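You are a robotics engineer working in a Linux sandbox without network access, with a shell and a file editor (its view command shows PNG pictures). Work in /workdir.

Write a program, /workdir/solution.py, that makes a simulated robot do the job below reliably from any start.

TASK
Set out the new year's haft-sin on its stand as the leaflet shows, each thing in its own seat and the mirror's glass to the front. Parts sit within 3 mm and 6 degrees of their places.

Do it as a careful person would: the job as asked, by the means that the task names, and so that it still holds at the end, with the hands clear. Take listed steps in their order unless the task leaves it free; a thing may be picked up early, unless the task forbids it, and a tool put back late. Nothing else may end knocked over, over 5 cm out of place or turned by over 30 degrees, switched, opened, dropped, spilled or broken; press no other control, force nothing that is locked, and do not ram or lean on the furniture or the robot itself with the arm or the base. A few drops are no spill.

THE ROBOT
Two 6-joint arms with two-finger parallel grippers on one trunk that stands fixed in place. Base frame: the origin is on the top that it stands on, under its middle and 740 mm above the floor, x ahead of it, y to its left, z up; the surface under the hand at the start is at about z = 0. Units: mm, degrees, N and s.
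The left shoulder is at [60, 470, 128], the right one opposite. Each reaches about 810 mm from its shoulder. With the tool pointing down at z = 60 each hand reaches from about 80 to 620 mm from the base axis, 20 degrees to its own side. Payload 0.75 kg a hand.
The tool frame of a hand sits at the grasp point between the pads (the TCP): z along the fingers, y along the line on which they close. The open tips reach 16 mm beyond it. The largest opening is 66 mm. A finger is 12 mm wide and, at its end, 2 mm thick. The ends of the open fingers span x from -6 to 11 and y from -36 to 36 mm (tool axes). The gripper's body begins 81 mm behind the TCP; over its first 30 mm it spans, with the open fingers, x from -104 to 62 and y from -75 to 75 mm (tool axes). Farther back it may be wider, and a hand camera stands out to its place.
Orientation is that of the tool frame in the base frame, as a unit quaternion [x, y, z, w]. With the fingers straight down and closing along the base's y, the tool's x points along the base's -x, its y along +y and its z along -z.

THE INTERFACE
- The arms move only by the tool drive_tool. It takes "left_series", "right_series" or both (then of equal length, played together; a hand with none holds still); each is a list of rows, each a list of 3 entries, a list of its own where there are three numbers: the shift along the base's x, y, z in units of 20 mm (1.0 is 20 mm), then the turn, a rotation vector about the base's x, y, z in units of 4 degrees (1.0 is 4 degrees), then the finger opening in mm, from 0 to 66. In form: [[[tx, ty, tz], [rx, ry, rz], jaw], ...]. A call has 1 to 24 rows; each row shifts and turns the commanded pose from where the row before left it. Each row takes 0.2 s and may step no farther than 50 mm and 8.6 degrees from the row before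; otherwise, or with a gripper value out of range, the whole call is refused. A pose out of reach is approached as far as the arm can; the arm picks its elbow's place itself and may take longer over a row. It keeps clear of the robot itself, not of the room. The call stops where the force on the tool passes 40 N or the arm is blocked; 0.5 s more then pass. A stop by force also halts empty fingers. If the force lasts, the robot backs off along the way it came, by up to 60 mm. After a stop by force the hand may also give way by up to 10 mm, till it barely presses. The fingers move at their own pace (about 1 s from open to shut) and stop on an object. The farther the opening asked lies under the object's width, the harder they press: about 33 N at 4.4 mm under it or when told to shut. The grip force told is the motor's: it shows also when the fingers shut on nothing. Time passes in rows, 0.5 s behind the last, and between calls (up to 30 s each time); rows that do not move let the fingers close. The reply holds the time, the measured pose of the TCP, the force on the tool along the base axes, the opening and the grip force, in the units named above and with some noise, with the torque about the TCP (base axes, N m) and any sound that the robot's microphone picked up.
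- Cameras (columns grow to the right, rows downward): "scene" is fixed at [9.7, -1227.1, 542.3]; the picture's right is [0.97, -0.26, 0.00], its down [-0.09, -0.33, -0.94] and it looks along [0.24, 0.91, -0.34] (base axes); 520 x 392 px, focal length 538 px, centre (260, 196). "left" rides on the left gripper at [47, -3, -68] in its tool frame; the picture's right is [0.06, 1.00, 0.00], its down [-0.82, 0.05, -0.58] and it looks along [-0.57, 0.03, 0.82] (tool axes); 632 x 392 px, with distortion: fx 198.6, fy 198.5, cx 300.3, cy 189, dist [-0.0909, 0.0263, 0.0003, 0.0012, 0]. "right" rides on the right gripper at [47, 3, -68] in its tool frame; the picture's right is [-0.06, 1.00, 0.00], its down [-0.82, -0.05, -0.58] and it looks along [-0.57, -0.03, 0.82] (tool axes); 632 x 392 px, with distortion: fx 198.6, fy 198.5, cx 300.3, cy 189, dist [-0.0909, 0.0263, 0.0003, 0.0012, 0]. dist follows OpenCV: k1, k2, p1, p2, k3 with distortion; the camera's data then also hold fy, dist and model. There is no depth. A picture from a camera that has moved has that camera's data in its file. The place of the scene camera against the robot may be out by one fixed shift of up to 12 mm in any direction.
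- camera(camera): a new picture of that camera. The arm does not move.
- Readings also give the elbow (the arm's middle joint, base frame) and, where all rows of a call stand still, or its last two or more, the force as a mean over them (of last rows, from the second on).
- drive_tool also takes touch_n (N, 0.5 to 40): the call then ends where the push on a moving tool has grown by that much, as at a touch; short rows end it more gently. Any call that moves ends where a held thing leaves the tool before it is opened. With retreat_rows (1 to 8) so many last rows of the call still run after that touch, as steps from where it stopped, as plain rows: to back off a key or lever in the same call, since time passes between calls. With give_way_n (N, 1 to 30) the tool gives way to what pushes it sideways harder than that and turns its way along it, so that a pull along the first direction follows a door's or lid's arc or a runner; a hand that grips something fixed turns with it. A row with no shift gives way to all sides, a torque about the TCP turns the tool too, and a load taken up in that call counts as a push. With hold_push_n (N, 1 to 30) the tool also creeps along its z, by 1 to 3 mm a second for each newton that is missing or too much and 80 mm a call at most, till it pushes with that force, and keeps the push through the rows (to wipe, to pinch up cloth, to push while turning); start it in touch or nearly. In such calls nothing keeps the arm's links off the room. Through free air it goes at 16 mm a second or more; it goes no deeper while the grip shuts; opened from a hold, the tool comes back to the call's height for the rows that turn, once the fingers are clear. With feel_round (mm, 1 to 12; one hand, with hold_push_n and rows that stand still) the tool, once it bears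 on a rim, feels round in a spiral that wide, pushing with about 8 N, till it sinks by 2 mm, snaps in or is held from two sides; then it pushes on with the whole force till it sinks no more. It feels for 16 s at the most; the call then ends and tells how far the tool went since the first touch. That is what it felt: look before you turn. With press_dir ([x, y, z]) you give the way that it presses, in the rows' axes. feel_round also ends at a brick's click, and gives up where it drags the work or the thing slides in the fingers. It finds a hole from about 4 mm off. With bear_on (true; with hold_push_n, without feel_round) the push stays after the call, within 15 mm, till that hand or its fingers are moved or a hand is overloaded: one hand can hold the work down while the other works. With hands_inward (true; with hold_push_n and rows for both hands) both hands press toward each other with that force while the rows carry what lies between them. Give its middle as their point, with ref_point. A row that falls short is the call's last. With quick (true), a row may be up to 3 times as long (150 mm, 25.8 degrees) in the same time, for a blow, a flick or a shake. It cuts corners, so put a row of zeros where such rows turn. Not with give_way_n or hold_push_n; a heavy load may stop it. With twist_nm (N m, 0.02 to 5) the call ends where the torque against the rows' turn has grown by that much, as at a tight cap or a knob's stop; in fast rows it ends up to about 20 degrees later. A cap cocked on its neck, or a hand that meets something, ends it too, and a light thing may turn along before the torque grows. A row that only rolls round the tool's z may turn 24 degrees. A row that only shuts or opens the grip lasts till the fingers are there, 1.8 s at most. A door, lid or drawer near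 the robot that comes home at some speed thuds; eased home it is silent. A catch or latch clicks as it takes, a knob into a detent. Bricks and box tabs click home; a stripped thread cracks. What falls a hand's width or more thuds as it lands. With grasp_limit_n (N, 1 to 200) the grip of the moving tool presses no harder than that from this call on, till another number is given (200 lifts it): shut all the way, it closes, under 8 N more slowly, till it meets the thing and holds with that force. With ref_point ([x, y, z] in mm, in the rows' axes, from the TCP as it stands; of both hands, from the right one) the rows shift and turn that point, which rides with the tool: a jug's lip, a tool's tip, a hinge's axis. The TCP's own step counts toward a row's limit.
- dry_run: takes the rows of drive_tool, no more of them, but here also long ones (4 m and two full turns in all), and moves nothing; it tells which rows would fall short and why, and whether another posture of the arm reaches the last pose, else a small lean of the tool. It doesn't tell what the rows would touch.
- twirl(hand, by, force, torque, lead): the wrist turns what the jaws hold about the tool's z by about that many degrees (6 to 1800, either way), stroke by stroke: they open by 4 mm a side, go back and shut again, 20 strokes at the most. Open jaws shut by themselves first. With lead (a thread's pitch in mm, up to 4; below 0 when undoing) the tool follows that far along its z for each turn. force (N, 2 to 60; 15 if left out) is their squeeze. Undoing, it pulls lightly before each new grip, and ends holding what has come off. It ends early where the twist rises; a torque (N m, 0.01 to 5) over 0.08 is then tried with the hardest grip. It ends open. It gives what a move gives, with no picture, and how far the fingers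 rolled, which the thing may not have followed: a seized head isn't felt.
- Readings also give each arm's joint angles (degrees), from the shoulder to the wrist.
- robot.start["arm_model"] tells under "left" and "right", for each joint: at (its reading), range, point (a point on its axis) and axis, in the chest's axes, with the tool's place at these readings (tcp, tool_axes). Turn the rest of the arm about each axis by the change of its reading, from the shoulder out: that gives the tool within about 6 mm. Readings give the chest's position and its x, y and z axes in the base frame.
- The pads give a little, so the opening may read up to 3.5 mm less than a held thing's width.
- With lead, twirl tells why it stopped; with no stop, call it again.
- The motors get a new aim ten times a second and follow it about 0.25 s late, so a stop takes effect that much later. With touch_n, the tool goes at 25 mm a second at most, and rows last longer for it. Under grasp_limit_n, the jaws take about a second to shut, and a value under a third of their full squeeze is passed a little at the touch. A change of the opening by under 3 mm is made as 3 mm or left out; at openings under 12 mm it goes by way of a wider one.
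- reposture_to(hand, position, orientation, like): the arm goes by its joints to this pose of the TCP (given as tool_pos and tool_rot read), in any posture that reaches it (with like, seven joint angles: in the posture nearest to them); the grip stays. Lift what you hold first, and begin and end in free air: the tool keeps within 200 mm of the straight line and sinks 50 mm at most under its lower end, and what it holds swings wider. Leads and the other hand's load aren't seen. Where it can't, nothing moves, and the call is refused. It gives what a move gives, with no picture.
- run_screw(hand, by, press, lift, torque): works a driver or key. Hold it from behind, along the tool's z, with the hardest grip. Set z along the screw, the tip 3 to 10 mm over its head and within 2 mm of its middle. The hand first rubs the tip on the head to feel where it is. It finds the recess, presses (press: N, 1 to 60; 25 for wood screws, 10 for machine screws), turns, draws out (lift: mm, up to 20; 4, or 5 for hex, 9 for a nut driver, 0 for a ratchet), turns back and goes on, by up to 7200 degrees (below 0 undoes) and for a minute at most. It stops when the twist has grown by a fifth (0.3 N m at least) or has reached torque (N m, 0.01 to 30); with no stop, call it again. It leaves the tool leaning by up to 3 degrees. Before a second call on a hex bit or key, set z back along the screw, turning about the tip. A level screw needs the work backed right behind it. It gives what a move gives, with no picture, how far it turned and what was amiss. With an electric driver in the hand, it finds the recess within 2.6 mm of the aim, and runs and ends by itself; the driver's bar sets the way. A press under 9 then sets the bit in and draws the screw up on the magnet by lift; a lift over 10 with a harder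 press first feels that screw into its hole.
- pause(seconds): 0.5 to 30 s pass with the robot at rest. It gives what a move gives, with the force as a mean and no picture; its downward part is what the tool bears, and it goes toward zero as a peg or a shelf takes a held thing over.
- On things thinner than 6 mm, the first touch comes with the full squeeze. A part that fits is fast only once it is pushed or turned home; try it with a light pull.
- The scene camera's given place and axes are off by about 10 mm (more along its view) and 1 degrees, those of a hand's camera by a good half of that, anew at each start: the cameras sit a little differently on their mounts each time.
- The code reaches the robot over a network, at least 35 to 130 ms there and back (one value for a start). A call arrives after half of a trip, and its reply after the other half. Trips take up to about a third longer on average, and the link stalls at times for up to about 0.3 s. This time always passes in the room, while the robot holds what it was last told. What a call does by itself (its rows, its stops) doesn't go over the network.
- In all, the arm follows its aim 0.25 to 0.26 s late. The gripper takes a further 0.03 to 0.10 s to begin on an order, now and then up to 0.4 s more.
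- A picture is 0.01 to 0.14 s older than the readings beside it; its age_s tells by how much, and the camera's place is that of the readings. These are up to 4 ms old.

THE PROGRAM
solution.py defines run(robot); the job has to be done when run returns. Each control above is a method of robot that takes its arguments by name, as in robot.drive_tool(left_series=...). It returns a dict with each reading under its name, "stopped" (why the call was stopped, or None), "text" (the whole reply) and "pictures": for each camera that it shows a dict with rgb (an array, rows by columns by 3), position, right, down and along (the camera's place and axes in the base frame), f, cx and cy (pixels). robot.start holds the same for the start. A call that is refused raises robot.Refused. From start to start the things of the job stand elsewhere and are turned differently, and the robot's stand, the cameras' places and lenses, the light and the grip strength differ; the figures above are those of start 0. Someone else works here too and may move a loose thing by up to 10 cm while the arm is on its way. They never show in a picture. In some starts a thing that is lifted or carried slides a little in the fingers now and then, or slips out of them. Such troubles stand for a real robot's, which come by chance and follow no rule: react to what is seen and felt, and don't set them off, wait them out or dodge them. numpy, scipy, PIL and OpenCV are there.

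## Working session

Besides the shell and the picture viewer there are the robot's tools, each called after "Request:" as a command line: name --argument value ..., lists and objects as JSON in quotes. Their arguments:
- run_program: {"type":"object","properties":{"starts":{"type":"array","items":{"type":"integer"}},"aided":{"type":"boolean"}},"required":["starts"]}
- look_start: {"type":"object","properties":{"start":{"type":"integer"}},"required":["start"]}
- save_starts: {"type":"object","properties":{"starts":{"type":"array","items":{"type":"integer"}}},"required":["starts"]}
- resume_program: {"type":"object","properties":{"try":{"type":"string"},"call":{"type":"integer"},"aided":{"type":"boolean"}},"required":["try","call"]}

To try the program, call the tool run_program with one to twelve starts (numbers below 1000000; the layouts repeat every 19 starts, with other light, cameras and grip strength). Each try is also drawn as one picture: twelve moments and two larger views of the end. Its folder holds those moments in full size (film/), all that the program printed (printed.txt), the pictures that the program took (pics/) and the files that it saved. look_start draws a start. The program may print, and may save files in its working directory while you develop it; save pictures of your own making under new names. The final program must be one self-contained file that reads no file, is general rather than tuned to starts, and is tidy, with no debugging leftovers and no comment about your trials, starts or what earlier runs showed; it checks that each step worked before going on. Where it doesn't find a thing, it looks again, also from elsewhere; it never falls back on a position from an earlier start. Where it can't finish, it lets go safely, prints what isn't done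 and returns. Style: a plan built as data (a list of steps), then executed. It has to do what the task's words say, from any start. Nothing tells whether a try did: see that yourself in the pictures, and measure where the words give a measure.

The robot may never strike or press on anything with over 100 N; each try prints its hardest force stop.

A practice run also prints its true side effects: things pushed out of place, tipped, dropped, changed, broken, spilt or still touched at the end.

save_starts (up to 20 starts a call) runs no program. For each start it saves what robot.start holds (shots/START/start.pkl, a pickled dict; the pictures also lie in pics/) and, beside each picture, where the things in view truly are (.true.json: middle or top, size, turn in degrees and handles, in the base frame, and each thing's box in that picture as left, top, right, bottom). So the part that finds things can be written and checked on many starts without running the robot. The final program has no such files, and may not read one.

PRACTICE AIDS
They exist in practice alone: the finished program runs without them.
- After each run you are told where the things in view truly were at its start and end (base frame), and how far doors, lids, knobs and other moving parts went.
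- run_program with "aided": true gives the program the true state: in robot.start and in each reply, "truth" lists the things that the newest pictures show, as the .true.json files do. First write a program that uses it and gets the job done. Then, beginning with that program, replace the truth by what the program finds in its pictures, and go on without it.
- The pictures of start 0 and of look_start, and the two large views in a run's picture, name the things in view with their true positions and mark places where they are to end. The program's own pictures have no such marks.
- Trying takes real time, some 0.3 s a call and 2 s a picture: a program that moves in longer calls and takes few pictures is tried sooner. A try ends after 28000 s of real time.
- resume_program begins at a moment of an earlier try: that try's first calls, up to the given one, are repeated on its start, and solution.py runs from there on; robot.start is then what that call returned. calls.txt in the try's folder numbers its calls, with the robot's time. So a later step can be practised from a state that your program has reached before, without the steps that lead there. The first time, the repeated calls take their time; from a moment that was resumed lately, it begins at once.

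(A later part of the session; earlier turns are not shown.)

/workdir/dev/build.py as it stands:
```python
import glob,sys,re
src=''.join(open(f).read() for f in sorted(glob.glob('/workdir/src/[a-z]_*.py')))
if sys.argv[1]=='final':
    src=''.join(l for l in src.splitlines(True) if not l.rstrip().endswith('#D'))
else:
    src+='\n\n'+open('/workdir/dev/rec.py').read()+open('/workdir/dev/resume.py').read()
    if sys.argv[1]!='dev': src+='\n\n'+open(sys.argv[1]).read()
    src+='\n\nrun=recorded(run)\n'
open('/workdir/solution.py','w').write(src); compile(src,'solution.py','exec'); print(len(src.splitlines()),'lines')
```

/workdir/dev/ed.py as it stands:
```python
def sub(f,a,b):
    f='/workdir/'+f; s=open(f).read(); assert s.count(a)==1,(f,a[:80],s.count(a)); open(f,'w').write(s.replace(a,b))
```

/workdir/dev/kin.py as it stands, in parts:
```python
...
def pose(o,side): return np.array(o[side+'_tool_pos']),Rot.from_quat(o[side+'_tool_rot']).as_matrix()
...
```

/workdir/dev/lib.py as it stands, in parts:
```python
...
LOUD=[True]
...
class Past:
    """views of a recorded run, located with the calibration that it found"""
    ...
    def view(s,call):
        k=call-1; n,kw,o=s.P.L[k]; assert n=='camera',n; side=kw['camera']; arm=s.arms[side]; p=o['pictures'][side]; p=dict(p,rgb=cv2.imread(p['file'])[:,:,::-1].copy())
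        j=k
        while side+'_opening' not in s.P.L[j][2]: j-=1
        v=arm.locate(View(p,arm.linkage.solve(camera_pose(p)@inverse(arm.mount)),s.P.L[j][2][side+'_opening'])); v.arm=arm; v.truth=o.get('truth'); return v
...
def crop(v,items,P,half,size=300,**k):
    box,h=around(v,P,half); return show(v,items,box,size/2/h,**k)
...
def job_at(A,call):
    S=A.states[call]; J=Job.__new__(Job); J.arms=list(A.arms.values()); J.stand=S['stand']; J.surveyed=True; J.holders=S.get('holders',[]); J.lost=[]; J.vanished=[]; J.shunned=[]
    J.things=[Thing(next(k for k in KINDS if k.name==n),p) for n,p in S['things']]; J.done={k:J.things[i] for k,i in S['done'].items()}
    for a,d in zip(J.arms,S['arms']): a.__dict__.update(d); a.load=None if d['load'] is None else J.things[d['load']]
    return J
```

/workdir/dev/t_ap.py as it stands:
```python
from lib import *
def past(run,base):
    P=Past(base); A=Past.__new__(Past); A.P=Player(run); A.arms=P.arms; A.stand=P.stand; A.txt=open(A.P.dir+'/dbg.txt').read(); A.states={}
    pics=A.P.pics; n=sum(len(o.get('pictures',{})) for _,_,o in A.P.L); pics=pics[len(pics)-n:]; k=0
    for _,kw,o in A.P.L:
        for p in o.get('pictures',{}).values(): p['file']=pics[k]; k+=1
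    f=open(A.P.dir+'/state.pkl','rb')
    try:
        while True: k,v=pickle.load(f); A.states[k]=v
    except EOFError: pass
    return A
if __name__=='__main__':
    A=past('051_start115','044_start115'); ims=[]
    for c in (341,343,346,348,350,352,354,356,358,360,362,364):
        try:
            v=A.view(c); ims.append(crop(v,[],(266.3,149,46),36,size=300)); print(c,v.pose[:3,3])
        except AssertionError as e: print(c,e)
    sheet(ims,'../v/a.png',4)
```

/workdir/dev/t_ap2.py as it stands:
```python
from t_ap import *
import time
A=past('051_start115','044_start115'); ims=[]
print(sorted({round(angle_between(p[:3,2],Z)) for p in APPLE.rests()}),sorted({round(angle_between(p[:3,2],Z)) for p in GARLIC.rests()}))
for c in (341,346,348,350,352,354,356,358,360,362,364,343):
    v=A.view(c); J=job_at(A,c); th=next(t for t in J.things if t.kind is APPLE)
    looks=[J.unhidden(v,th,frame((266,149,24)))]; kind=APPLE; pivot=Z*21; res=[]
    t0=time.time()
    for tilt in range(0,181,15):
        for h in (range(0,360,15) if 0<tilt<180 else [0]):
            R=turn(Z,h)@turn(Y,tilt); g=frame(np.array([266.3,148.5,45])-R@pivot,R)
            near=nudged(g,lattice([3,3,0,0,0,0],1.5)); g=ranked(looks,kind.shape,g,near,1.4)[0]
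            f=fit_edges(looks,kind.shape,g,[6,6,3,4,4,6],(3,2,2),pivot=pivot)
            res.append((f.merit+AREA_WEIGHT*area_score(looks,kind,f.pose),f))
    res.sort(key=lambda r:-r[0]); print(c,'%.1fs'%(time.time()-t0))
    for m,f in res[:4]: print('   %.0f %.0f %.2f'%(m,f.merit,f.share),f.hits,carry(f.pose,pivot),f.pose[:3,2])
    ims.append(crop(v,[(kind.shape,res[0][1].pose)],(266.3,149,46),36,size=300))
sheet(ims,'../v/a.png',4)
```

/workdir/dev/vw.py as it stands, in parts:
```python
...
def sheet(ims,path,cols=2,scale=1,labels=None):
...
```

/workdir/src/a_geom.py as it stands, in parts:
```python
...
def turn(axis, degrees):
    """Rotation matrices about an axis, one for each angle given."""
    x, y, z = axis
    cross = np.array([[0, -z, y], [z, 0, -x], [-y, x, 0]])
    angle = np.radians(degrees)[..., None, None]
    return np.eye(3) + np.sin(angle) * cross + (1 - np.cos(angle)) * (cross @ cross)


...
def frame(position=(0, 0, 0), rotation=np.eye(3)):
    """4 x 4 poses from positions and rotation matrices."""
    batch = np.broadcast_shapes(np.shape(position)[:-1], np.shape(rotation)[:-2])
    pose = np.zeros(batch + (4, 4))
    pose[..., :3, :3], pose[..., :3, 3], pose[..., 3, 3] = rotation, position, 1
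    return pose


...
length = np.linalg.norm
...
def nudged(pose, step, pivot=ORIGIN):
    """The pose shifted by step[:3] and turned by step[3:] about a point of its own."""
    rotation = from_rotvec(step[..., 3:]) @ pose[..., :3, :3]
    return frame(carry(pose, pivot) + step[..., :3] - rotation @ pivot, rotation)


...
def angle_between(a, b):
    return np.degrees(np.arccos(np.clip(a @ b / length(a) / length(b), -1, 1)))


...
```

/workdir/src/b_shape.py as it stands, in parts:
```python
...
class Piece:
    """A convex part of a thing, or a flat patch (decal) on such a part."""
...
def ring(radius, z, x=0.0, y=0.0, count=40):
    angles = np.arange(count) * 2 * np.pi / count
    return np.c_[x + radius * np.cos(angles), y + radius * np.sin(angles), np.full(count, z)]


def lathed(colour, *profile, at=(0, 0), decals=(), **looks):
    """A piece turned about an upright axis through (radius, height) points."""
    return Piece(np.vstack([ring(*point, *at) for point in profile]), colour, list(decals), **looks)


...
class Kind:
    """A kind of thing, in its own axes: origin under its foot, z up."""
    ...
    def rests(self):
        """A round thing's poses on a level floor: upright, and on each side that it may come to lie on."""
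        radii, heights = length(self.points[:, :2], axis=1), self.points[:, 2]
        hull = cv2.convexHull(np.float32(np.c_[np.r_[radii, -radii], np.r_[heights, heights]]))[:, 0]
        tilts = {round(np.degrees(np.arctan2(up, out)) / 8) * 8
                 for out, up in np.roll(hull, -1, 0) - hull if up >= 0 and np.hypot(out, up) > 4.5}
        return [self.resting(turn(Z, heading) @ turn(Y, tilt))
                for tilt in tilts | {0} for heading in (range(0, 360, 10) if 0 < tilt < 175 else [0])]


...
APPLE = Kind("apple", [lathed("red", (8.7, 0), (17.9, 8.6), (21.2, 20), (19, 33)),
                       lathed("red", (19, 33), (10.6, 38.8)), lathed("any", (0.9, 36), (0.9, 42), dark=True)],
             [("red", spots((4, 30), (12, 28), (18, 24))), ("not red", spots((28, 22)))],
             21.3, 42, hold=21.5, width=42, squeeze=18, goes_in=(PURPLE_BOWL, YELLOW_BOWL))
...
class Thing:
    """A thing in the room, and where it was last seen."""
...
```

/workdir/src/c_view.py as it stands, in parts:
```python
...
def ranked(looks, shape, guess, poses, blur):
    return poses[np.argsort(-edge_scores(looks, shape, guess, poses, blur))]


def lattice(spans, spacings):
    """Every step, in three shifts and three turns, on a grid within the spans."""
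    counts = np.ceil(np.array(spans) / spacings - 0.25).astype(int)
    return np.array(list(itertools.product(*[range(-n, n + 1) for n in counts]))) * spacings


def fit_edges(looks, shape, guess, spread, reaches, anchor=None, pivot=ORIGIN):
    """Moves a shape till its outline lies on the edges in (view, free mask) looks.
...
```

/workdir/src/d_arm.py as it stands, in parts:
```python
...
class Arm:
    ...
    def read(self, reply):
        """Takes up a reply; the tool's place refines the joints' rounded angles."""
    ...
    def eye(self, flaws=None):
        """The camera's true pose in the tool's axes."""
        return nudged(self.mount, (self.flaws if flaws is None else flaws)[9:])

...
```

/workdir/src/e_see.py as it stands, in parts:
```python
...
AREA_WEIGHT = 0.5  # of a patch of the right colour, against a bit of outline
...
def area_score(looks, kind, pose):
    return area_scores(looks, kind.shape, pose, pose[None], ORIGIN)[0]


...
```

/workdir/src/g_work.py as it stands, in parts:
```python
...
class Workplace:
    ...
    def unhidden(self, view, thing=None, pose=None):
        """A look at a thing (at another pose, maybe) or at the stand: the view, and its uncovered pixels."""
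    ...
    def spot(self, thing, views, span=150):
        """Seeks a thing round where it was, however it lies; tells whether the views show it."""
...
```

View /workdir/v/a.png

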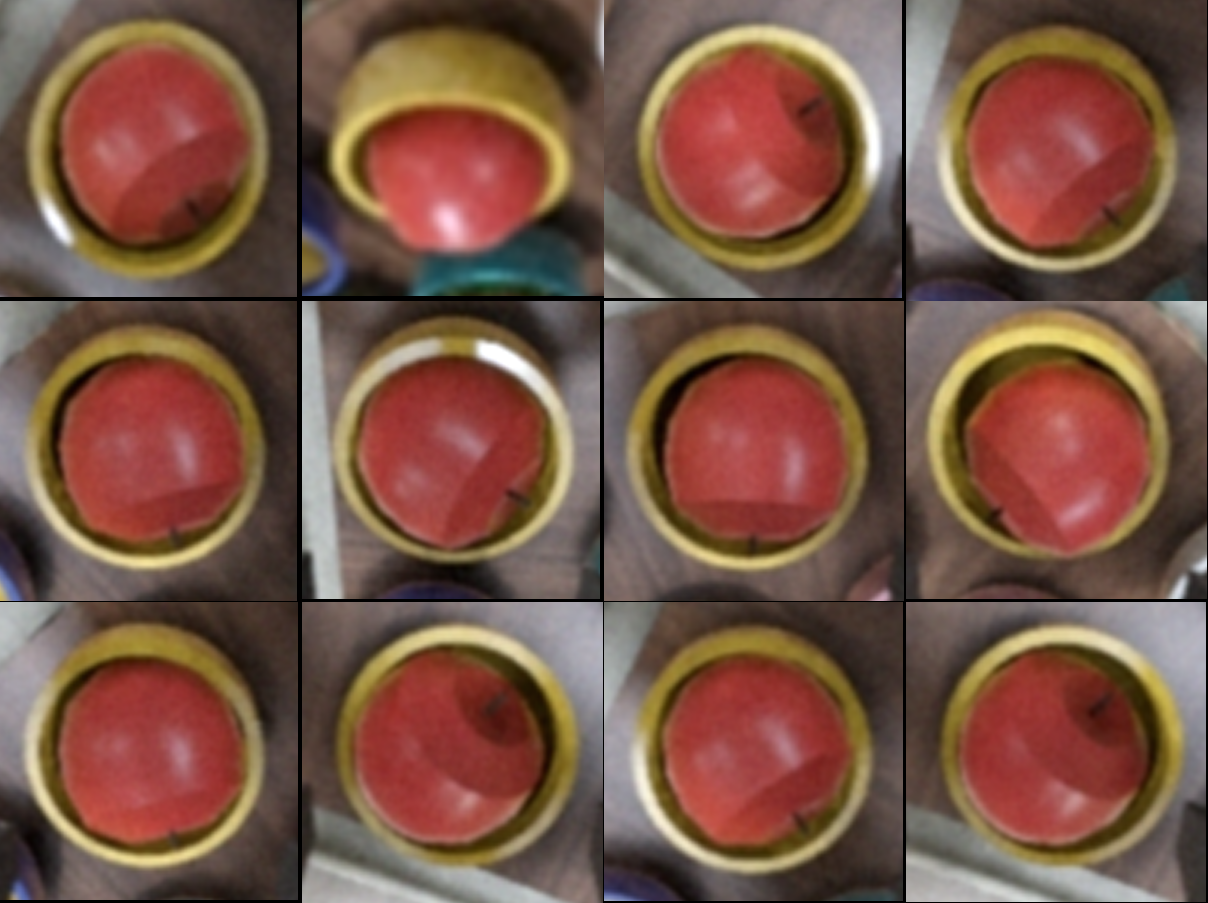

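```bash
cd /workdir/dev; sed -i 's/th=next(t for t in J.things if t.kind is APPLE)/th=next((t for t in J.things if t.kind is APPLE),Thing(APPLE,np.eye(4)))/' t_ap2.py; python t_ap2.py
```

```text
[0, 40, 72, 96, 144, 160] [0, 32, 72, 104, 136, 176]
341 1.5s
   97 43 0.79 60 [266.56 149.56  47.2 ] [ 0.81 -0.27  0.51]
   90 37 0.69 55 [266.08 149.89  44.52] [-0.17 -0.5   0.85]
   89 36 0.65 52 [265.67 148.77  45.53] [0.23 0.42 0.88]
   88 36 0.70 55 [266.22 149.45  45.31] [-0.52 -0.48  0.7 ]
346 1.5s
   109 44 0.73 61 [266.85 150.53  46.03] [ 0.81 -0.25  0.53]
   101 37 0.64 54 [266.05 150.23  45.03] [-0.21  0.65  0.73]
   101 36 0.62 53 [266.38 149.79  45.34] [-0.13  0.49  0.86]
   100 35 0.66 56 [265.81 150.74  46.27] [ 0.67 -0.19  0.72]
348 1.6s
   116 41 0.70 60 [266.94 148.63  47.62] [ 0.81 -0.25  0.52]
   111 38 0.62 58 [267.05 149.18  45.83] [-0.5  -0.01  0.87]
   111 38 0.70 65 [265.96 148.53  46.32] [-0.01  0.86  0.51]
   111 37 0.60 56 [267.07 148.8   45.42] [-0.49 -0.1   0.87]
350 1.7s
   129 49 0.80 72 [266.5  149.58  49.2 ] [ 0.81 -0.27  0.52]
   122 43 0.66 63 [266.95 149.9   46.92] [-0.48 -0.15  0.87]
   120 40 0.59 57 [267.06 149.58  46.86] [-0.48 -0.05  0.88]
   120 40 0.59 57 [266.24 148.65  46.03] [0.01 0.7  0.71]
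352 1.5s
   125 43 0.74 68 [266.34 148.98  47.27] [ 0.82 -0.26  0.51]
   119 38 0.62 60 [265.25 147.67  45.63] [0.23 0.67 0.7 ]
   119 39 0.64 63 [266.08 148.98  45.17] [-0.25  0.03  0.97]
   118 37 0.59 57 [265.03 147.72  45.55] [0.3  0.63 0.72]
354 1.5s
   126 46 0.65 58 [267.53 148.73  47.62] [ 0.8  -0.28  0.53]
   119 39 0.59 55 [267.63 149.03  46.47] [-0.56 -0.38  0.74]
   119 39 0.58 55 [266.58 147.78  46.1 ] [-0.13  0.47  0.87]
   117 38 0.58 55 [267.62 149.21  46.82] [-0.62 -0.29  0.73]
356 1.5s
   124 47 0.73 66 [268.79 150.09  46.64] [ 0.8  -0.28  0.53]
   117 42 0.62 59 [268.05 151.24  45.04] [-0.37 -0.6   0.71]
   115 39 0.57 54 [268.04 150.    44.08] [-0.23  0.14  0.96]
   114 36 0.54 49 [267.99 151.14  44.19] [-0.24 -0.14  0.96]
358 1.5s
   122 42 0.62 60 [267.26 149.    45.84] [-0.49 -0.12  0.86]
   121 41 0.69 62 [266.65 148.85  48.66] [ 0.82 -0.26  0.52]
   120 40 0.58 56 [267.29 148.96  46.12] [-0.49 -0.03  0.87]
   118 38 0.57 55 [266.55 147.24  45.29] [-0.03  0.7   0.71]
360 1.5s
   115 44 0.76 68 [266.38 150.18  46.59] [ 0.81 -0.23  0.53]
   110 40 0.63 57 [266.22 150.18  47.86] [0.09 0.2  0.97]
   109 40 0.60 53 [266.59 151.03  46.44] [-0.24 -0.4   0.88]
   109 37 0.55 47 [264.66 151.03  45.72] [ 0.24 -0.1   0.97]
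362 1.5s
   115 44 0.76 63 [266.85 148.82  47.33] [ 0.81 -0.26  0.52]
   106 37 0.74 64 [265.74 150.58  48.18] [-0.    1.    0.01]
   106 37 0.65 58 [266.85 148.82  44.83] [-0.65 -0.16  0.74]
   106 36 0.65 56 [265.37 148.76  47.89] [-0.64 -0.61  0.47]
364 1.5s
   111 41 0.70 62 [266.45 150.01  46.12] [ 0.81 -0.24  0.53]
   106 38 0.58 49 [266.85 150.05  47.99] [0.2  0.2  0.96]
   106 39 0.66 60 [267.18 151.3   48.32] [-0.25 -0.39  0.88]
   105 37 0.61 55 [266.74 150.95  47.31] [-0.35 -0.34  0.87]
343 1.4s
   38 23 0.56 31 [269.71 145.91  45.51] [-0.02  0.26  0.96]
   37 23 0.59 33 [268.33 147.36  46.65] [0.03 0.25 0.97]
   36 21 0.57 30 [270.44 147.36  46.06] [ 0.04  0.96 -0.29]
   36 20 0.59 32 [270.46 146.38  45.99] [-0.23  0.94 -0.25]
```

```bash
cd /workdir/dev; cat > t_ap3.py <<'EOF'
from t_ap import *
import time,dataclasses
A=past('051_start115','044_start115'); ims=[]
body=lathed("red", (8.7, 0), (17.9, 8.6), (21.2, 20), (19, 33))
def variant(dimple=None,dark=False,stalk=(36,42),r=.9,z=38.8):
    dec=[Piece(ring(dimple,z),"red",dark=dark)] if dimple else []
    return dataclasses.replace(APPLE,shape=[body,lathed("red", (19, 33), (10.6, 38.8),decals=dec), lathed("any", (r, stalk[0]), (r, stalk[1]), dark=True)])
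V={'old':variant(),'dimple':variant(10.6),'dark':variant(10.6,True),'dark43':variant(10.6,True,(35,43))}
true=np.array([.81,-.26,.52]); true/=length(true); pivot=Z*21
for name,kind in V.items():
  out=[]
  for c in (341,346,348,350,352,354,356,358,360,362,364):
    v=A.view(c); J=job_at(A,c); th=next((t for t in J.things if t.kind is APPLE),Thing(APPLE,np.eye(4)))
    looks=[J.unhidden(v,th,frame((266,149,24)))]; res=[]
    for tilt in range(0,181,15):
        for h in (range(0,360,15) if 0<tilt<180 else [0]):
            R=turn(Z,h)@turn(Y,tilt); g=frame(np.array([266.3,148.5,45])-R@pivot,R)
            near=nudged(g,lattice([3,3,0,0,0,0],1.5)); g=ranked(looks,kind.shape,g,near,1.4)[0]
            f=fit_edges(looks,kind.shape,g,[6,6,3,4,4,6],(3,2,2),pivot=pivot)
            res.append((f.merit+AREA_WEIGHT*area_score(looks,kind,f.pose),f))
    good=max((r for r in res if angle_between(r[1].pose[:3,2],true)<8),key=lambda r:r[0]); bad=max(r[0] for r in res if angle_between(r[1].pose[:3,2],true)>20); up=max(r[0] for r in res if angle_between(r[1].pose[:3,2],Z)<8)
    out.append('%.0f/%.0f(%.2f)'%(good[0]-bad,good[0]-up,good[1].share))
    if name=='dark': ims.append(crop(v,[(kind.shape,good[1].pose)],(266.3,149,46),30,size=300))
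  print(name,*out)
sheet(ims,'../v/a.png',4)
EOF
python t_ap3.py
```

```text
old 7/19(0.79) 7/14(0.73) 4/14(0.70) 7/26(0.80) 6/28(0.74) 7/27(0.65) 7/20(0.73) -0/20(0.69) 4/18(0.76) 8/19(0.76) 5/15(0.70)
dimple 6/15(0.76) 9/18(0.76) 5/14(0.68) 9/24(0.79) 5/19(0.79) 9/33(0.79) 10/26(0.72) 2/23(0.67) 4/11(0.61) 11/28(0.76) 4/15(0.67)
dark -1/18(0.67) 3/20(0.66) -2/11(0.59) -0/24(0.68) -4/13(0.63) -4/24(0.55) 1/18(0.56) -3/23(0.61) -4/15(0.54) 2/16(0.65) -2/20(0.67)
dark43 1/21(0.64) 1/18(0.63) -2/11(0.60) -2/23(0.66) -3/16(0.65) -15/14(0.43) 1/20(0.59) -3/22(0.58) -4/15(0.53) 2/18(0.67) -3/19(0.63)
```

```bash
cd /workdir/dev; cat ed.py; python - <<'EOF'
from ed import sub
sub('src/b_shape.py','''                 for out, up in np.roll(hull, -1, 0) - hull if up >= 0 and np.hypot(out, up) > 4.5}
''','''                 for out, up in np.roll(hull, -1, 0) - hull if up >= 0 and np.hypot(out, up) > 4.5}
        if self.goes_in:  # against a bowl's wall it may lie any way
            tilts = set(range(0, 181, 15))
''')
EOF
cat > t_ap4.py <<'EOF'
from t_ap import *
import time
LOUD[0]=False
for run,base,calls in (('051_start115','044_start115',(341,343,346,348,350,352,354,356,358,360,362,364)),):
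  A=past(run,base)
  for c in calls:
    v=A.view(c); J=job_at(A,c); th=next((t for t in J.things if t.kind is APPLE),Thing(APPLE,frame((266,149,24))))
    th.pose=frame((266,149,24)); t0=time.time(); ok=J.spot(th,[v],25); print(c,ok,th.middle,th.pose[:3,2],'%.1fs'%(time.time()-t0))
EOF
python t_ap4.py; cat t_hunt.py
```

```text
def sub(f,a,b):
    f='/workdir/'+f; s=open(f).read(); assert s.count(a)==1,(f,a[:80],s.count(a)); open(f,'w').write(s.replace(a,b))
341 True [266.71 149.63  46.91] [ 0.81 -0.28  0.52] 4.1s
343 True [275.4  141.23  41.79] [0. 0. 1.] 3.6s
346 True [266.86 150.61  45.24] [ 0.81 -0.25  0.53] 4.1s
348 True [266.77 149.17  47.7 ] [ 0.81 -0.27  0.52] 4.4s
350 True [266.25 149.61  49.73] [ 0.8  -0.29  0.52] 4.6s
352 True [266.56 149.36  46.98] [ 0.81 -0.28  0.52] 4.8s
354 True [266.27 148.91  49.81] [ 0.81 -0.28  0.52] 4.7s
356 True [268.9  150.01  46.49] [ 0.8  -0.28  0.53] 4.6s
358 True [267.33 148.88  45.72] [-0.5  -0.11  0.86] 4.5s
360 True [266.6  150.49  48.13] [ 0.82 -0.24  0.53] 4.3s
362 True [266.36 149.49  48.86] [ 0.81 -0.27  0.52] 4.3s
364 True [265.97 150.53  47.14] [ 0.83 -0.26  0.5 ] 4.2s
"""t_hunt.py [pattern]: replays every hunt of some runs against the truth"""
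import sys,time; sys.path.insert(0,'/workdir/dev')
import lib
from lib import *
pat=sys.argv[1] if len(sys.argv)>1 else '.'
runs=sys.argv[2:] or ['027_start2','027_start3','027_start7','027_start11']
KEY={'red egg':'red wooden','blue egg':'blue wooden','candle':'red candle'}
res=[]; ims=[]; last=[None]
lib.note=lambda *a:last.__setitem__(0,(last[0] or [])+[a]) if a[0]=='  hunt' else None
rng=np.random.default_rng(0); P=[]; _h=lib.hunt; lib.hunt=lambda *a:(P.append(_h(*a)),P[-1])[1]
for run in runs:
    A=Past(run); seen=set()
    for l in A.txt.splitlines():
        m=re.match(r'(\d+)/\d+ +hunt (\D+) \d.*T (-?[\d.]+),(-?[\d.]+),\S+ t(\d+)',l)
        if not m or (m[1],m[2]) in seen or not re.search(pat,m[2]+'@'+m[1]): continue
        seen.add((m[1],m[2])); c=int(m[1]); kind=next(k for k in KINDS if k.name==m[2]); T=np.array([float(m[3]),float(m[4])]); tilt=int(m[5])
        J=job_at(A,c); v=A.view(c)
        if v.tool[2,3]>240: continue
        J.things=[t for t in J.things if not(t.kind is kind and t not in J.done.values() and (kind.count==1 or length(t.middle[:2]-T)<40))]
        th=Thing(kind,frame((*(T+rng.uniform(-50,50,2)),0))); t0=time.time(); last[0]=None; P.clear(); ok=J.spot(th,[v],150); dt=time.time()-t0
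        err=length(th.middle[:2]-T); ax=th.pose[:3,2]; ti=angle_between(ax,Z)
        verdict='none' if not ok else 'good' if err<14 and abs(ti-tilt)<14 else 'WRONG'
        res.append(verdict); a=last[0]
        print(run[4:],c,kind.name,verdict,'%.1fs'%dt,'err %.0f tilt %.0f/%d head %.0f'%(err,ti,tilt,np.degrees(np.arctan2(ax[1],ax[0]))),*['| %d %.2f %d %.2f d%.0f'%(*b[2:6],length(b[6][:2]-T)) for b in a or []],flush=True)
        if verdict!='good' or pat!='.': ims.append(crop(v,[(kind.shape,th.pose if ok else max(P,key=lambda f:f.merit).pose)] if P else [],(*T,20),60,size=220))
import collections; print(collections.Counter(res)); sheet(ims[:42],'v/a.png',7)
```

```bash
cd /workdir; grep -c -E "hunt (apple|garlic)" runs/*/dbg.txt | grep -v ":0" ; ls runs | wc -l; df -h /workdir | tail -1
```

```text
runs/028_start13/dbg.txt:1
runs/031_start24/dbg.txt:1
runs/031_start35/dbg.txt:7
runs/031_start37/dbg.txt:24
runs/034_start46/dbg.txt:1
runs/036_start59/dbg.txt:114
runs/036_start60/dbg.txt:1
runs/036_start65/dbg.txt:18
runs/040_start1008/dbg.txt:3
runs/040_start1019/dbg.txt:7
runs/040_start1024/dbg.txt:1
runs/040_start1034/dbg.txt:3
runs/041_start1019/dbg.txt:7
runs/043_start108/dbg.txt:4
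runs/043_start110/dbg.txt:1
runs/044_start113/dbg.txt:1
runs/044_start114/dbg.txt:2
runs/044_start115/dbg.txt:20
runs/045_start115/dbg.txt:26
runs/047_start115/dbg.txt:13
runs/048_start113/dbg.txt:38
runs/049_start113/dbg.txt:11
runs/050_start113/dbg.txt:42
runs/051_start115/dbg.txt:91
115
/dev/vda        252G  8.0G   74G  10% /
```

```bash
cd /workdir; (timeout 560 python dev/t_hunt.py 'apple|garlic' 031_start35 036_start65 040_start1008 040_start1019 043_start108 044_start114 044_start115 > /tmp/new.txt 2>&1 &) ; sleep 1; mkdir -p /tmp/oldsrc; timeout 500 python - <<'EOF' > /tmp/old.txt 2>&1
import sys; sys.argv=['t','apple|garlic','031_start35','036_start65','040_start1008','040_start1019','043_start108','044_start114','044_start115']
sys.path.insert(0,'/workdir/dev'); import lib, numpy as np
orig=lib.Kind.rests
def rests(self):
    g=self.goes_in; self.goes_in=(); r=orig(self); self.goes_in=g; return r
lib.Kind.rests=rests
exec(open('/workdir/dev/t_hunt.py').read().replace("v/a.png","v/b.png"))
EOF
sleep 60; cut -c1-70 /tmp/old.txt > /tmp/o; cut -c1-70 /tmp/new.txt > /tmp/n; paste /tmp/o /tmp/n | cut -c1-150 | sed 's/|[^\t]*//g'
```

```text
start65 668 apple good 3.7s err 4 tilt 74/74 head 111 	start65 668 apple good 7.2s err 4 tilt 74/74 head 110 
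start65 671 apple good 7.6s err 4 tilt 73/74 head 111 	start65 671 apple good 13.9s err 4 tilt 73/74 head 111 
start65 674 apple good 4.8s err 5 tilt 74/74 head 111 	start65 674 apple good 9.4s err 5 tilt 74/74 head 111 
start65 676 apple good 5.0s err 5 tilt 74/74 head 112 	start65 676 apple good 11.7s err 5 tilt 74/74 head 111 
start65 680 apple good 6.2s err 4 tilt 73/74 head 111 	start65 680 apple good 13.7s err 4 tilt 74/74 head 111 
start65 683 apple good 4.6s err 5 tilt 74/74 head 111 	start65 683 apple good 9.5s err 5 tilt 74/74 head 111 
start65 685 apple good 4.0s err 5 tilt 74/74 head 111 	start65 685 apple good 7.8s err 5 tilt 74/74 head 111 
start1008 547 garlic WRONG 9.7s err 17 tilt 0/0 head -97 	start1008 547 garlic WRONG 19.2s err 17 tilt 0/0 head -97 
start1019 704 apple good 6.3s err 11 tilt 42/36 head 119 	start1019 704 apple WRONG 10.7s err 17 tilt 45/36 head 122 
start1019 706 apple none 3.6s err 21 tilt 0/36 head 0 	start1019 706 apple none 6.4s err 21 tilt 0/36 head 0 
start1019 711 apple good 4.0s err 10 tilt 39/36 head -59 	start1019 711 apple good 6.6s err 9 tilt 35/36 head 119 
start1019 713 apple good 3.5s err 8 tilt 36/36 head 114 	start1019 713 apple good 6.7s err 8 tilt 35/36 head 114 
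start1019 716 apple good 6.0s err 6 tilt 40/36 head 119 	start1019 716 apple good 13.2s err 9 tilt 43/36 head 119 
start108 538 garlic good 7.2s err 1 tilt 0/0 head -175 	start108 538 garlic good 14.4s err 1 tilt 0/0 head -175 
start108 541 garlic good 8.1s err 2 tilt 0/0 head 164 	start108 541 garlic good 16.6s err 2 tilt 0/0 head 164 
start114 553 apple good 3.7s err 5 tilt 96/94 head 145 	start114 553 apple good 7.0s err 5 tilt 98/94 head 146 
start114 556 apple good 2.2s err 4 tilt 95/94 head 146 	start114 556 apple good 4.2s err 4 tilt 95/94 head 146 
start115 489 garlic WRONG 6.5s err 21 tilt 0/0 head -147 	start115 489 garlic WRONG 13.4s err 21 tilt 0/0 head -147 
start115 505 garlic none 3.2s err 39 tilt 0/0 head 0 	start115 505 garlic none 6.2s err 39 tilt 0/0 head 0 
start115 525 garlic WRONG 8.7s err 9 tilt 137/30 head 130 	
start115 528 garlic WRONG 10.9s err 3 tilt 0/30 head -94 	
start115 541 garlic WRONG 9.2s err 15 tilt 0/29 head -66 	
start115 559 apple WRONG 3.5s err 14 tilt 70/94 head -94 	
start115 562 apple good 4.3s err 10 tilt 97/94 head -49 	
start115 564 apple good 4.7s err 10 tilt 96/94 head -52 	
start115 587 apple good 1.9s err 4 tilt 74/74 head -40 	
start115 590 apple good 5.0s err 5 tilt 74/74 head -41 	
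Counter({'good': 19, 'WRONG': 6, 'none': 2})	
```

```bash
sleep 45; tail -n 9 /tmp/new.txt | cut -c1-160; cd /workdir; cat dev/x_fruit.py; cat dev/fake_top.py | head -40
```

```text
start108 538 garlic good 14.4s err 1 tilt 0/0 head -175 | 89 0.71 41 109.52 d1 | 3 0.50 11 -3.26 d138
start108 541 garlic good 16.6s err 2 tilt 0/0 head 164 | 106 0.68 45 140.85 d2 | 106 0.68 45 140.85 d2
start114 553 apple good 7.0s err 5 tilt 98/94 head 146 | 89 0.84 57 87.48 d5 | 90 0.82 56 88.08 d5
start114 556 apple good 4.2s err 4 tilt 95/94 head 146 | 137 0.82 70 159.12 d4
start115 489 garlic WRONG 13.4s err 21 tilt 0/0 head -147 | 25 0.71 24 24.42 d21 | 25 0.71 24 24.42 d21
start115 505 garlic none 6.2s err 39 tilt 0/0 head 0 | 22 0.57 20 17.55 d14
start115 525 garlic none 16.8s err 46 tilt 0/30 head 0 | 29 0.67 20 33.72 d16 | 0 0.00 0 0.00 d45 | 0 0.00 0 0.00 d49
start115 528 garlic WRONG 22.3s err 3 tilt 0/30 head -94 | 106 0.86 50 125.49 d3 | 106 0.90 53 125.49 d3 | 106 0.90 53 125.49 d3
start115 541 garlic WRONG 18.5s err 15 tilt 0/29 head -66 | 30 0.68 23 33.67 d15 | 0 0.00 0 0.00 d37 | 31 0.60 21 34.07 d15
def run(robot):
    J=resumed(robot,'044_start115',476)
    rng=np.random.default_rng(3)
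    for k in range(4):
      for name in ('garlic','apple'):
        step=STEPS[name]; note('CYCLE',name,k)
        try:
            th=J.thing_for(step); seat=J.seat(step)
            if J.on_stand(th.place): continue
            arm,grip,_=J.choose(th,seat,True); J.park(J.other(arm)); J.pick(arm,th,grip)
            tool=shifted(J.stance(arm,th,seat,arm.grip),Z*45); J.travel(arm,tool); J.look_by_stand(arm)
            a=rng.uniform(0,6.28); d=rng.uniform(6,12); t=rng.uniform(10,20)
            arm.glide(nudged(tool,np.r_[d*np.cos(a),d*np.sin(a),rng.uniform(-12,5),t*np.sin(a),-t*np.cos(a),0],PINCH))
            arm.load=None; arm.set_jaw(66); note('FORCED',d,t); J.lost.append(th); J.recover()
        except Trouble as t:
            note('TROUBLE',t); J.recover()
        J.perform(step); note('RESULT',name,name in J.done)
        if k<3:
            J.done.pop(name,None); J.perform(step,direct=False)
    J.finish()
"""fake_top.py PATTERN seed0 seed1: planner on toppled things"""
from fake import *
import fake
def case(seed,pat):
    rng=np.random.default_rng(seed); n=int(rng.integers(19)); R=Fake(n); J=Job(R); J.things,J.stand=layout(n); J.surveyed=True
    J.holders=[slab(t.pose,*HOLDERS[t.kind]) for t in J.things if t.kind in HOLDERS]
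    for arm in J.arms: arm.joints=arm.joints_for(J.aside(arm))
    steps=[s for s in PLAN if re.search(pat,s.name) and s.kind.round and s.kind not in J.missing()]
    if not steps: return
    step=steps[rng.integers(len(steps))]
    for s in PLAN[:PLAN.index(step)]:
        t=J.thing_for(s) or (J.things.append(Thing(s.kind,np.eye(4))) or J.things[-1]); t.pose=J.seat(s).pose; J.done[s.name]=t
    for t in J.things:
        if t not in J.done.values() and t.kind.stands and J.behind_stand(Step('',t.kind,0,0)):
            st=J.stops(t)
            if st: t.pose=st[0].pose
    th=J.thing_for(step); th.home=th.pose; k=th.kind; rests=[r for r in k.rests() if 30<angle_between(r[:3,2],Z)<125]
    for _ in range(200):
        p=th.home[:3,3]*[1,1,0]+np.r_[rng.uniform(-70,70,2),0]; y0=J.stand[1,3]; p[2]=6*(p[0]>205 and abs(p[1]-y0)<380)
        th.pose=shifted(rests[rng.integers(len(rests))],p); b=load_balls(k)
        if p[0]<545 and clearance(carry(th.pose,b[:,:3])[None],0,J.clutter(th)[1:])[0]>1: break
    ax=th.pose[:3,2]; desc='%d L%d %s (%.0f,%.0f) tilt %.0f head %.0f'%(seed,n,step.name,*th.middle[:2],angle_between(ax,Z),np.degrees(np.arctan2(ax[1],ax[0])))
    log.clear(); t0=time.time(); J.perform(step); out=[]
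    for l in log:
        if l[0]=='choose': out.append('%s%.0f/%.0f%s>'%(l[2][0],l[3],l[7],'' if l[5] else 'r' if l[9][2]>.99 else 'b'))
        if l[0]=='TROUBLE': out.append(' !!%s '%str(l[1]).replace('the ','')[:22])
        if l[0]=='  route' and l[2]<-2: out.append(' sp%.0f'%l[2])
        if VERB: print(*[("%.2f"%x if isinstance(x,(float,np.floating)) else x) for x in l])
    print('ok  ' if step.name in J.done else 'FAIL',desc,'%.0fs |'%(time.time()-t0),''.join(out)[:150],flush=True)
VERB=len(sys.argv)<4
for seed in range(int(sys.argv[2]),int(sys.argv[-1])+VERB): case(seed,sys.argv[1])
```

```bash
cd /workdir/dev; awk -F/ '$1>=520 && $1<=548' ../runs/044_start115/dbg.txt | grep -E "hunt|watch|TROUBLE|choose|check|shut|load" | cut -c1-200 | head -20; cat > t_ap5.py <<'EOF'
from t_ap import *
A=Past('044_start115'); ims=[]
for c in A.calls('hunt garlic|watch garlic'):
    if c<520 or c>560: continue
    v=A.view(c); l=[l for l in A.txt.splitlines() if l.startswith('%d/'%c) and 'garlic' in l and ' T ' in l][0]
    T=np.array(re.search(r'T (-?[\d.]+),(-?[\d.]+),(-?[\d.]+)',l).groups(),float)
    ims.append(crop(v,[],T+Z*20,45,size=300)); print(c,T)
sheet(ims[:12],'../v/a.png',4)
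EOF
python t_ap5.py
```

```text
525/963   hunt garlic 96 0.78 69 89.68 [261.46  -4.12  48.16] [ 0.29 -0.44  0.85] T 258,-3,19 t30
525/963   hunt garlic -1 0.53 9 -6.18 [411.6   26.36  63.45] [-0.5   0.18  0.85] T 258,-3,19 t30
525/963   hunt garlic 0 0.32 6 -5.60 [213.48 121.34  19.76] [ 0. -0.  1.] T 258,-3,19 t30
525/963 choose garlic right 27.80 direct False lean 30.00 [136. -20.   0.] [0. 0. 1.]
528/1000   hunt garlic 114 1.00 60 124.52 [261.47  -4.04  48.64] [ 0.25 -0.45  0.85] T 258,-3,19 t30
528/1000   watch garlic 1.00 58 124.46 [  0.05   0.1   -0.05  10.24 -18.87  36.9 ] [256.34   4.88  31.41] T 258,-3,19 t30
530/1005   watch garlic 1.00 64 147.55 [-0.03 -0.17  0.25  0.67 -1.22  0.86] [256.55   4.85  31.65] T 258,-3,19 t30
532/1009   shut 33.00 17.20
533/1010 TROUBLE right arm: the garlic has slipped out
541/1026   hunt garlic 63 0.85 41 67.63 [264.56   4.49  36.22] [ 0.27  0.65 -0.71] T 261,-2,16 t29
541/1026   hunt garlic -1 0.53 10 -8.00 [411.43  65.57  38.73] [-0. -0.  1.] T 261,-2,16 t29
541/1026   hunt garlic 0 0.00 0 -0.40 [255.16   9.79  23.  ] [0. 0. 1.] T 261,-2,16 t29
541/1026 TROUBLE no way
541/1026 choose apple left 0.59 direct True lean 10.00 [265.69 147.12  26.79] [0. 0. 1.]
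545/1069   watch apple 0.89 90 0.88 [-0.03  0.08  1.01 -0.09  0.41 -0.57] [514.58 406.72   6.72] T 508,410,6 t0
547/1071   watch apple 0.89 97 0.89 [-0.02  0.36  0.45  0.06  0.01  0.29] [514.55 407.11   7.18] T 508,410,6 t0
525 [258.  -3.  19.]
525 [258.  -3.  19.]
525 [258.  -3.  19.]
528 [258.  -3.  19.]
528 [258.  -3.  19.]
530 [258.  -3.  19.]
541 [261.  -2.  16.]
541 [261.  -2.  16.]
541 [261.  -2.  16.]
```

View /workdir/v/a.png

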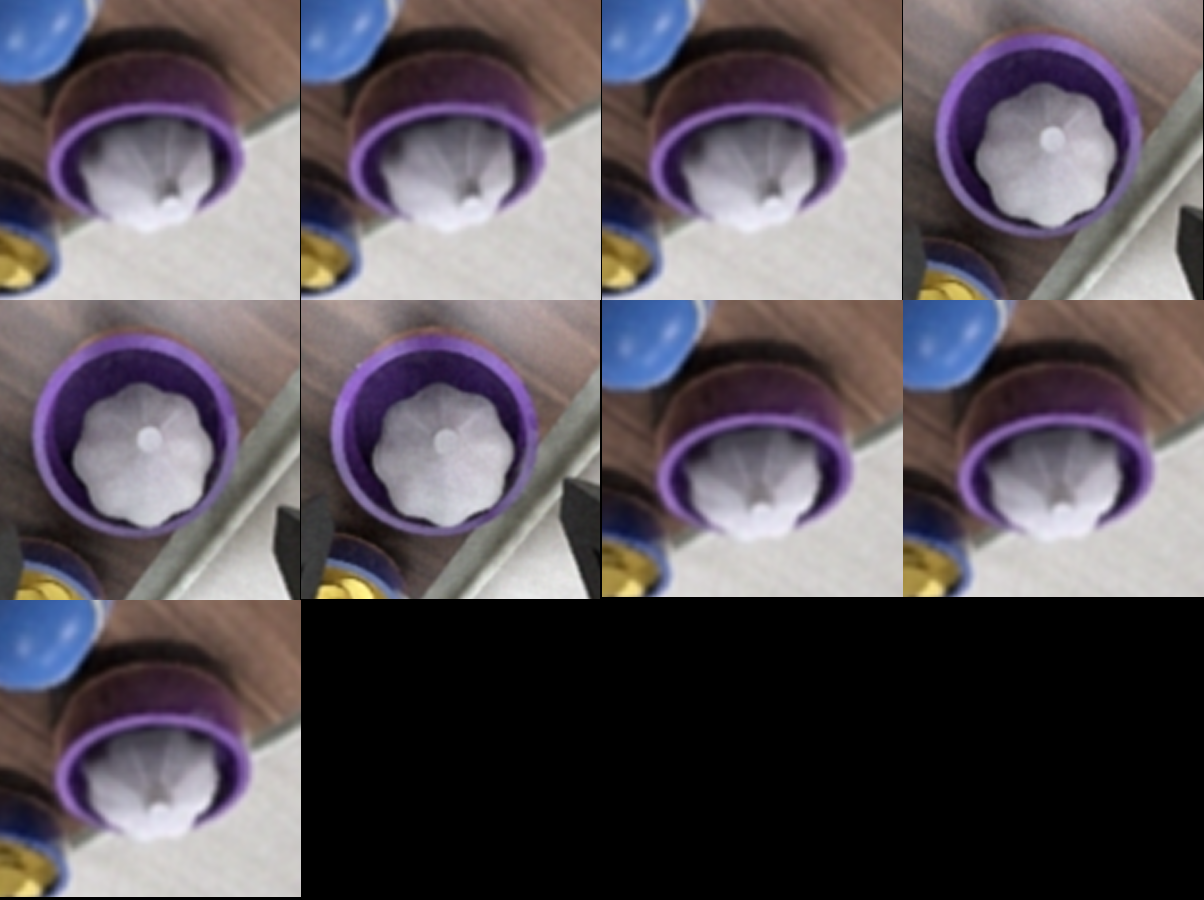

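```bash
cd /workdir/dev; sed -n 1,200p fake.py | cut -c1-220; (timeout 550 python fake_top.py . 0 24 > /tmp/top.txt 2>&1 &); timeout 550 python fake.py XXX 0 1 4 9 2>&1 | tail -20 | cut -c1-200
```

```text
"""kinematic dry run of the planner over the layouts"""
import sys,time,json,glob; sys.path.insert(0,'/workdir/dev')
import lib
from lib import *
KEY={'red egg':'red wooden','blue egg':'blue wooden','candle':'red candle'}
def layout(n):
    T={}
    for f in glob.glob(f'/workdir/shots/{n}/pics/*.true.json'):
        for t in json.load(open(f))['things']: T[(t['name'],*t['centre'][:2])]=t
    T=list(T.values())
    try: T=json.load(open('/workdir/dev/layouts.json'))[str(n)]
    except Exception: pass
    things=[Thing(k,frame((*t['centre'][:2],max(t['foot_top_z'][0],0)))) for t in T for k in KINDS if KEY.get(k.name,k.name) in t['name'] and 'holder' not in t['name']]
    y0=[t.place[1]+285 for t in things if t.kind is MIRROR][0]
    return things,level_pose(336,y0,0)
class Fake:
    def __init__(s,n):
        s.start=pickle.load(open(f'/workdir/shots/{n}/start.pkl','rb')); s.rows=0
    def pause(s,**k): return s.start
    def camera(s,camera): return s.start
def send(self,commands,jaw=None,still=2,**o):
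    self.jaw=self.jaw if jaw is None else min(jaw,OPEN); self.opening=self.jaw if self.jaw else (self.load.kind.width if self.load else W[0])
    self.robot.rows+=len(commands)+still+3
def steer(self,path,still=2,free=True):
    path=np.atleast_2d(path); self.joints=path[-1]; send(self,path)
W=[0]
Arm.send=send; Arm.steer=steer; Arm.look=lambda s: type('V',(),dict(tool=s.tool,joints=s.joints))()
Arm.reposture=lambda s,p:setattr(s,'adrift',False)
def watch(s,v,t,*a,**k): W[0]=t.kind.width; return True
def watch_load(s,arm,v,*a): arm.load.pose=arm.tool@arm.grip; return True
Job.watch=watch; Job.watch_neighbours=lambda *a:None; Job.watch_load=watch_load; Job.look_by_stand=lambda s,a:a.look(); Job.check=lambda *a:True; Job.sits=lambda *a:True; Job.unhidden=lambda *a:None
Job.press_home=lambda s,arm,w,seat,bottom:(arm.lower(arm.grip[:3,3],bottom),True)[1]
Job.search_table=lambda s:None; Job.survey=lambda s:None
lib.measure=lambda looks,kind,guess,*a,**k:Fit(guess,None,100,1.)
lib.truth=lambda *a:''
log=[]
lib.note=lambda *a:log.append(a)
lib.print=lambda *a:None
if __name__=='__main__':
  for n in map(int,sys.argv[2:]):
      t0=time.time(); R=Fake(n); J=Job(R); J.things,J.stand=layout(n); J.surveyed=True; out=[]; log.clear()
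      J.holders=[slab(t.pose,*HOLDERS[t.kind]) for t in J.things if t.kind in HOLDERS]
      for arm in J.arms: arm.joints=arm.joints_for(J.aside(arm))
      nm=len(J.missing())
      try: J.work()
      except Trouble as e: print('GIVE UP',e)
      J.finish(); cur=''
      for l in log:
          if l[0]=='STEP': out.append('  '+l[1][:7]+':'); cur=l[1]
          if l[0]=='choose': out.append('%s%.0f/%.0f>'%(l[2][0],l[3],l[7]))
          if l[0]=='TROUBLE': out.append(' !!%s '%l[1])
          if l[0]=='  route' and l[2]<-.5: out.append(' sp%.0f'%l[2])
          if sys.argv[1] in cur: print(*[("%.2f"%x if isinstance(x,(float,np.floating)) else x) for x in l])
      print(n,'y0',J.stand[1,3],'miss',nm,'undone',16-len(J.done),'%.0fs cpu, %d s sim |'%(time.time()-t0,R.rows*.2),''.join(out),flush=True)
0 y0 10.0 miss 1 undone 1 21s cpu, 693 s sim |   left ca:l0/5>  right c:l7/0>r0/5>  left ca:l9/40>  right c:r1/15>  mirror:r21/30>  oleaste: !!not found   sprout :l2/10>  pudding:r7/20>  blue eg:l9/0>
1 y0 110.0 miss 1 undone 2 9s cpu, 638 s sim |   blue eg:l9/10>  left ca:l0/5>  right c: !!not found   left ca:l4/30>  mirror:r30/55>  oleaste:r1/15>  sprout :l1/10>  pudding:r9/15>l1/15>  blue eg:r2/
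4 y0 60.0 miss 0 undone 0 10s cpu, 694 s sim |   garlic:l12/15>  left ca:l1/15>  right c:l6/30>  left ca:l6/35>  right c:r2/25>  mirror:r24/40>  oleaste:r1/15>  sprout :l1/10>  pudding:r9/10>l1/15>  b
9 y0 -40.0 miss 0 undone 0 10s cpu, 692 s sim |   sprout :r12/20>  left ca:l0/10>  right c:l8/20>r0/0>  left ca:r8/35>  right c:r0/10>  mirror:r18/25>  oleaste:r1/5>  sprout :r1/5>  pudding:r4/15>  bl
```

```bash
cd /workdir/dev; timeout 550 python fake.py XXX 2 3 5 6 7 8 10 11 12 13 14 15 16 17 18 2>&1 | sed 's/|.*garlic:/| garlic:/' | cut -c1-200; cut -c1-140 /tmp/top.txt
```

```text
2 y0 10.0 miss 0 undone 0 9s cpu, 648 s sim | garlic:r0/0>  apple:l0/0>  review:
3 y0 10.0 miss 0 undone 0 19s cpu, 663 s sim | garlic:r0/0>  apple:l0/0>  review:
5 y0 110.0 miss 0 undone 0 7s cpu, 602 s sim | garlic:r0/5>  apple:l0/0>  review:
6 y0 60.0 miss 1 undone 1 6s cpu, 654 s sim | garlic:r0/0>  apple: !!not found   review:  apple: !!not found   review:  apple: !!not found   review:
7 y0 10.0 miss 0 undone 0 14s cpu, 611 s sim | garlic:r0/0>  apple:l0/0>  review:
8 y0 10.0 miss 1 undone 2 10s cpu, 672 s sim | garlic:r0/0>  review:  yellow : !!not found   review:  yellow : !!not found   review:
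10 y0 110.0 miss 0 undone 0 7s cpu, 592 s sim | garlic:r0/5>  apple:l0/0>  review:
11 y0 10.0 miss 0 undone 0 13s cpu, 645 s sim | garlic:r0/0>  apple:l1/0>  review:
12 y0 10.0 miss 0 undone 0 15s cpu, 663 s sim | garlic:r0/0>  apple:l0/0>  review:
13 y0 10.0 miss 0 undone 0 9s cpu, 684 s sim | garlic:r0/0>  apple:l0/0>  review:
14 y0 10.0 miss 0 undone 0 16s cpu, 665 s sim | garlic:r0/0>  apple:l0/0>  review:
15 y0 10.0 miss 0 undone 0 16s cpu, 654 s sim | garlic:r0/0>  apple:l3/20>  review:
16 y0 10.0 miss 2 undone 2 14s cpu, 605 s sim | garlic:r0/0>  apple: !!not found   review:  oleaste: !!not found   apple: !!not found   review:  oleaste: !!not found   apple: !!not found   review:
17 y0 10.0 miss 0 undone 0 9s cpu, 629 s sim | garlic:r0/0>  apple:l0/0>  review:
18 y0 10.0 miss 0 undone 0 8s cpu, 611 s sim | garlic:r0/0>  apple:l0/0>  review:
ok   0 L16 purple bowl (123,-122) tilt 72 head 80 3s | r8/30r>r0/0>
ok   1 L8 blue egg (364,289) tilt 48 head -30 3s | l10/30r>r2/5>
ok   2 L15 right candle (466,-197) tilt 88 head 40 15s | r46/110b>l8/50>
ok   3 L15 right candlestick (475,322) tilt 88 head 50 5s | l15/60r>r3/15>
ok   4 L13 apple (153,278) tilt 60 head -70 3s | l8/30r>l0/0>
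ok   5 L12 sumac bowl (308,-213) tilt 56 head -40 2s | r9/30r>l0/5>
ok   6 L8 blue egg (248,276) tilt 48 head 20 2s | l10/30r>r2/5>
ok   7 L17 purple bowl (321,-271) tilt 88 head 180 2s | r12/40r>r0/0>
ok   8 L13 oleaster bowl (432,-247) tilt 72 head 40 2s | r11/50r>r1/5>
ok   9 L8 garlic (396,-202) tilt 90 head 0 3s | r18/60r>r0/0>
ok   10 L14 apple (95,48) tilt 120 head 30 16s | r33/110b>l17/60r>l0/0>
ok   11 L2 right candlestick (427,324) tilt 88 head -40 2s | l12/70r>r1/5>
ok   12 L11 right candle (489,-173) tilt 112 head 120 3s | r11/100>
ok   13 L17 sumac bowl (165,-86) tilt 88 head -70 2s | r19/50r>l0/5>
ok   14 L2 sumac bowl (127,-73) tilt 56 head 10 2s | r9/30r>l0/5>
ok   15 L17 coin bowl (389,247) tilt 72 head -150 2s | l11/40r>r1/0>
ok   16 L10 red egg (251,344) tilt 112 head 60 5s | l29/90b>l16/60r>l2/5>
ok   17 L14 sumac bowl (167,-300) tilt 88 head 70 2s | r12/40r>l1/15>
ok   18 L16 pudding bowl (397,-445) tilt 56 head 30 2s | r9/30r>l1/15>
ok   19 L11 pudding bowl (466,-323) tilt 88 head -170 2s | r17/50r>l1/15>
ok   20 L16 right candle (505,-188) tilt 112 head 170 0s | r7/90>
ok   21 L5 yellow bowl (279,373) tilt 88 head 30 2s | l11/50r>l1/10>
ok   22 L14 sprout bowl (374,532) tilt 56 head -140 2s | l9/40r>r1/20>
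ok   23 L0 coin bowl (403,315) tilt 56 head -70 2s | l10/40r>r1/0>
```

```bash
cd /workdir; python dev/build.py dev; cp -r src old/src_052
```

```text
2204 lines
```

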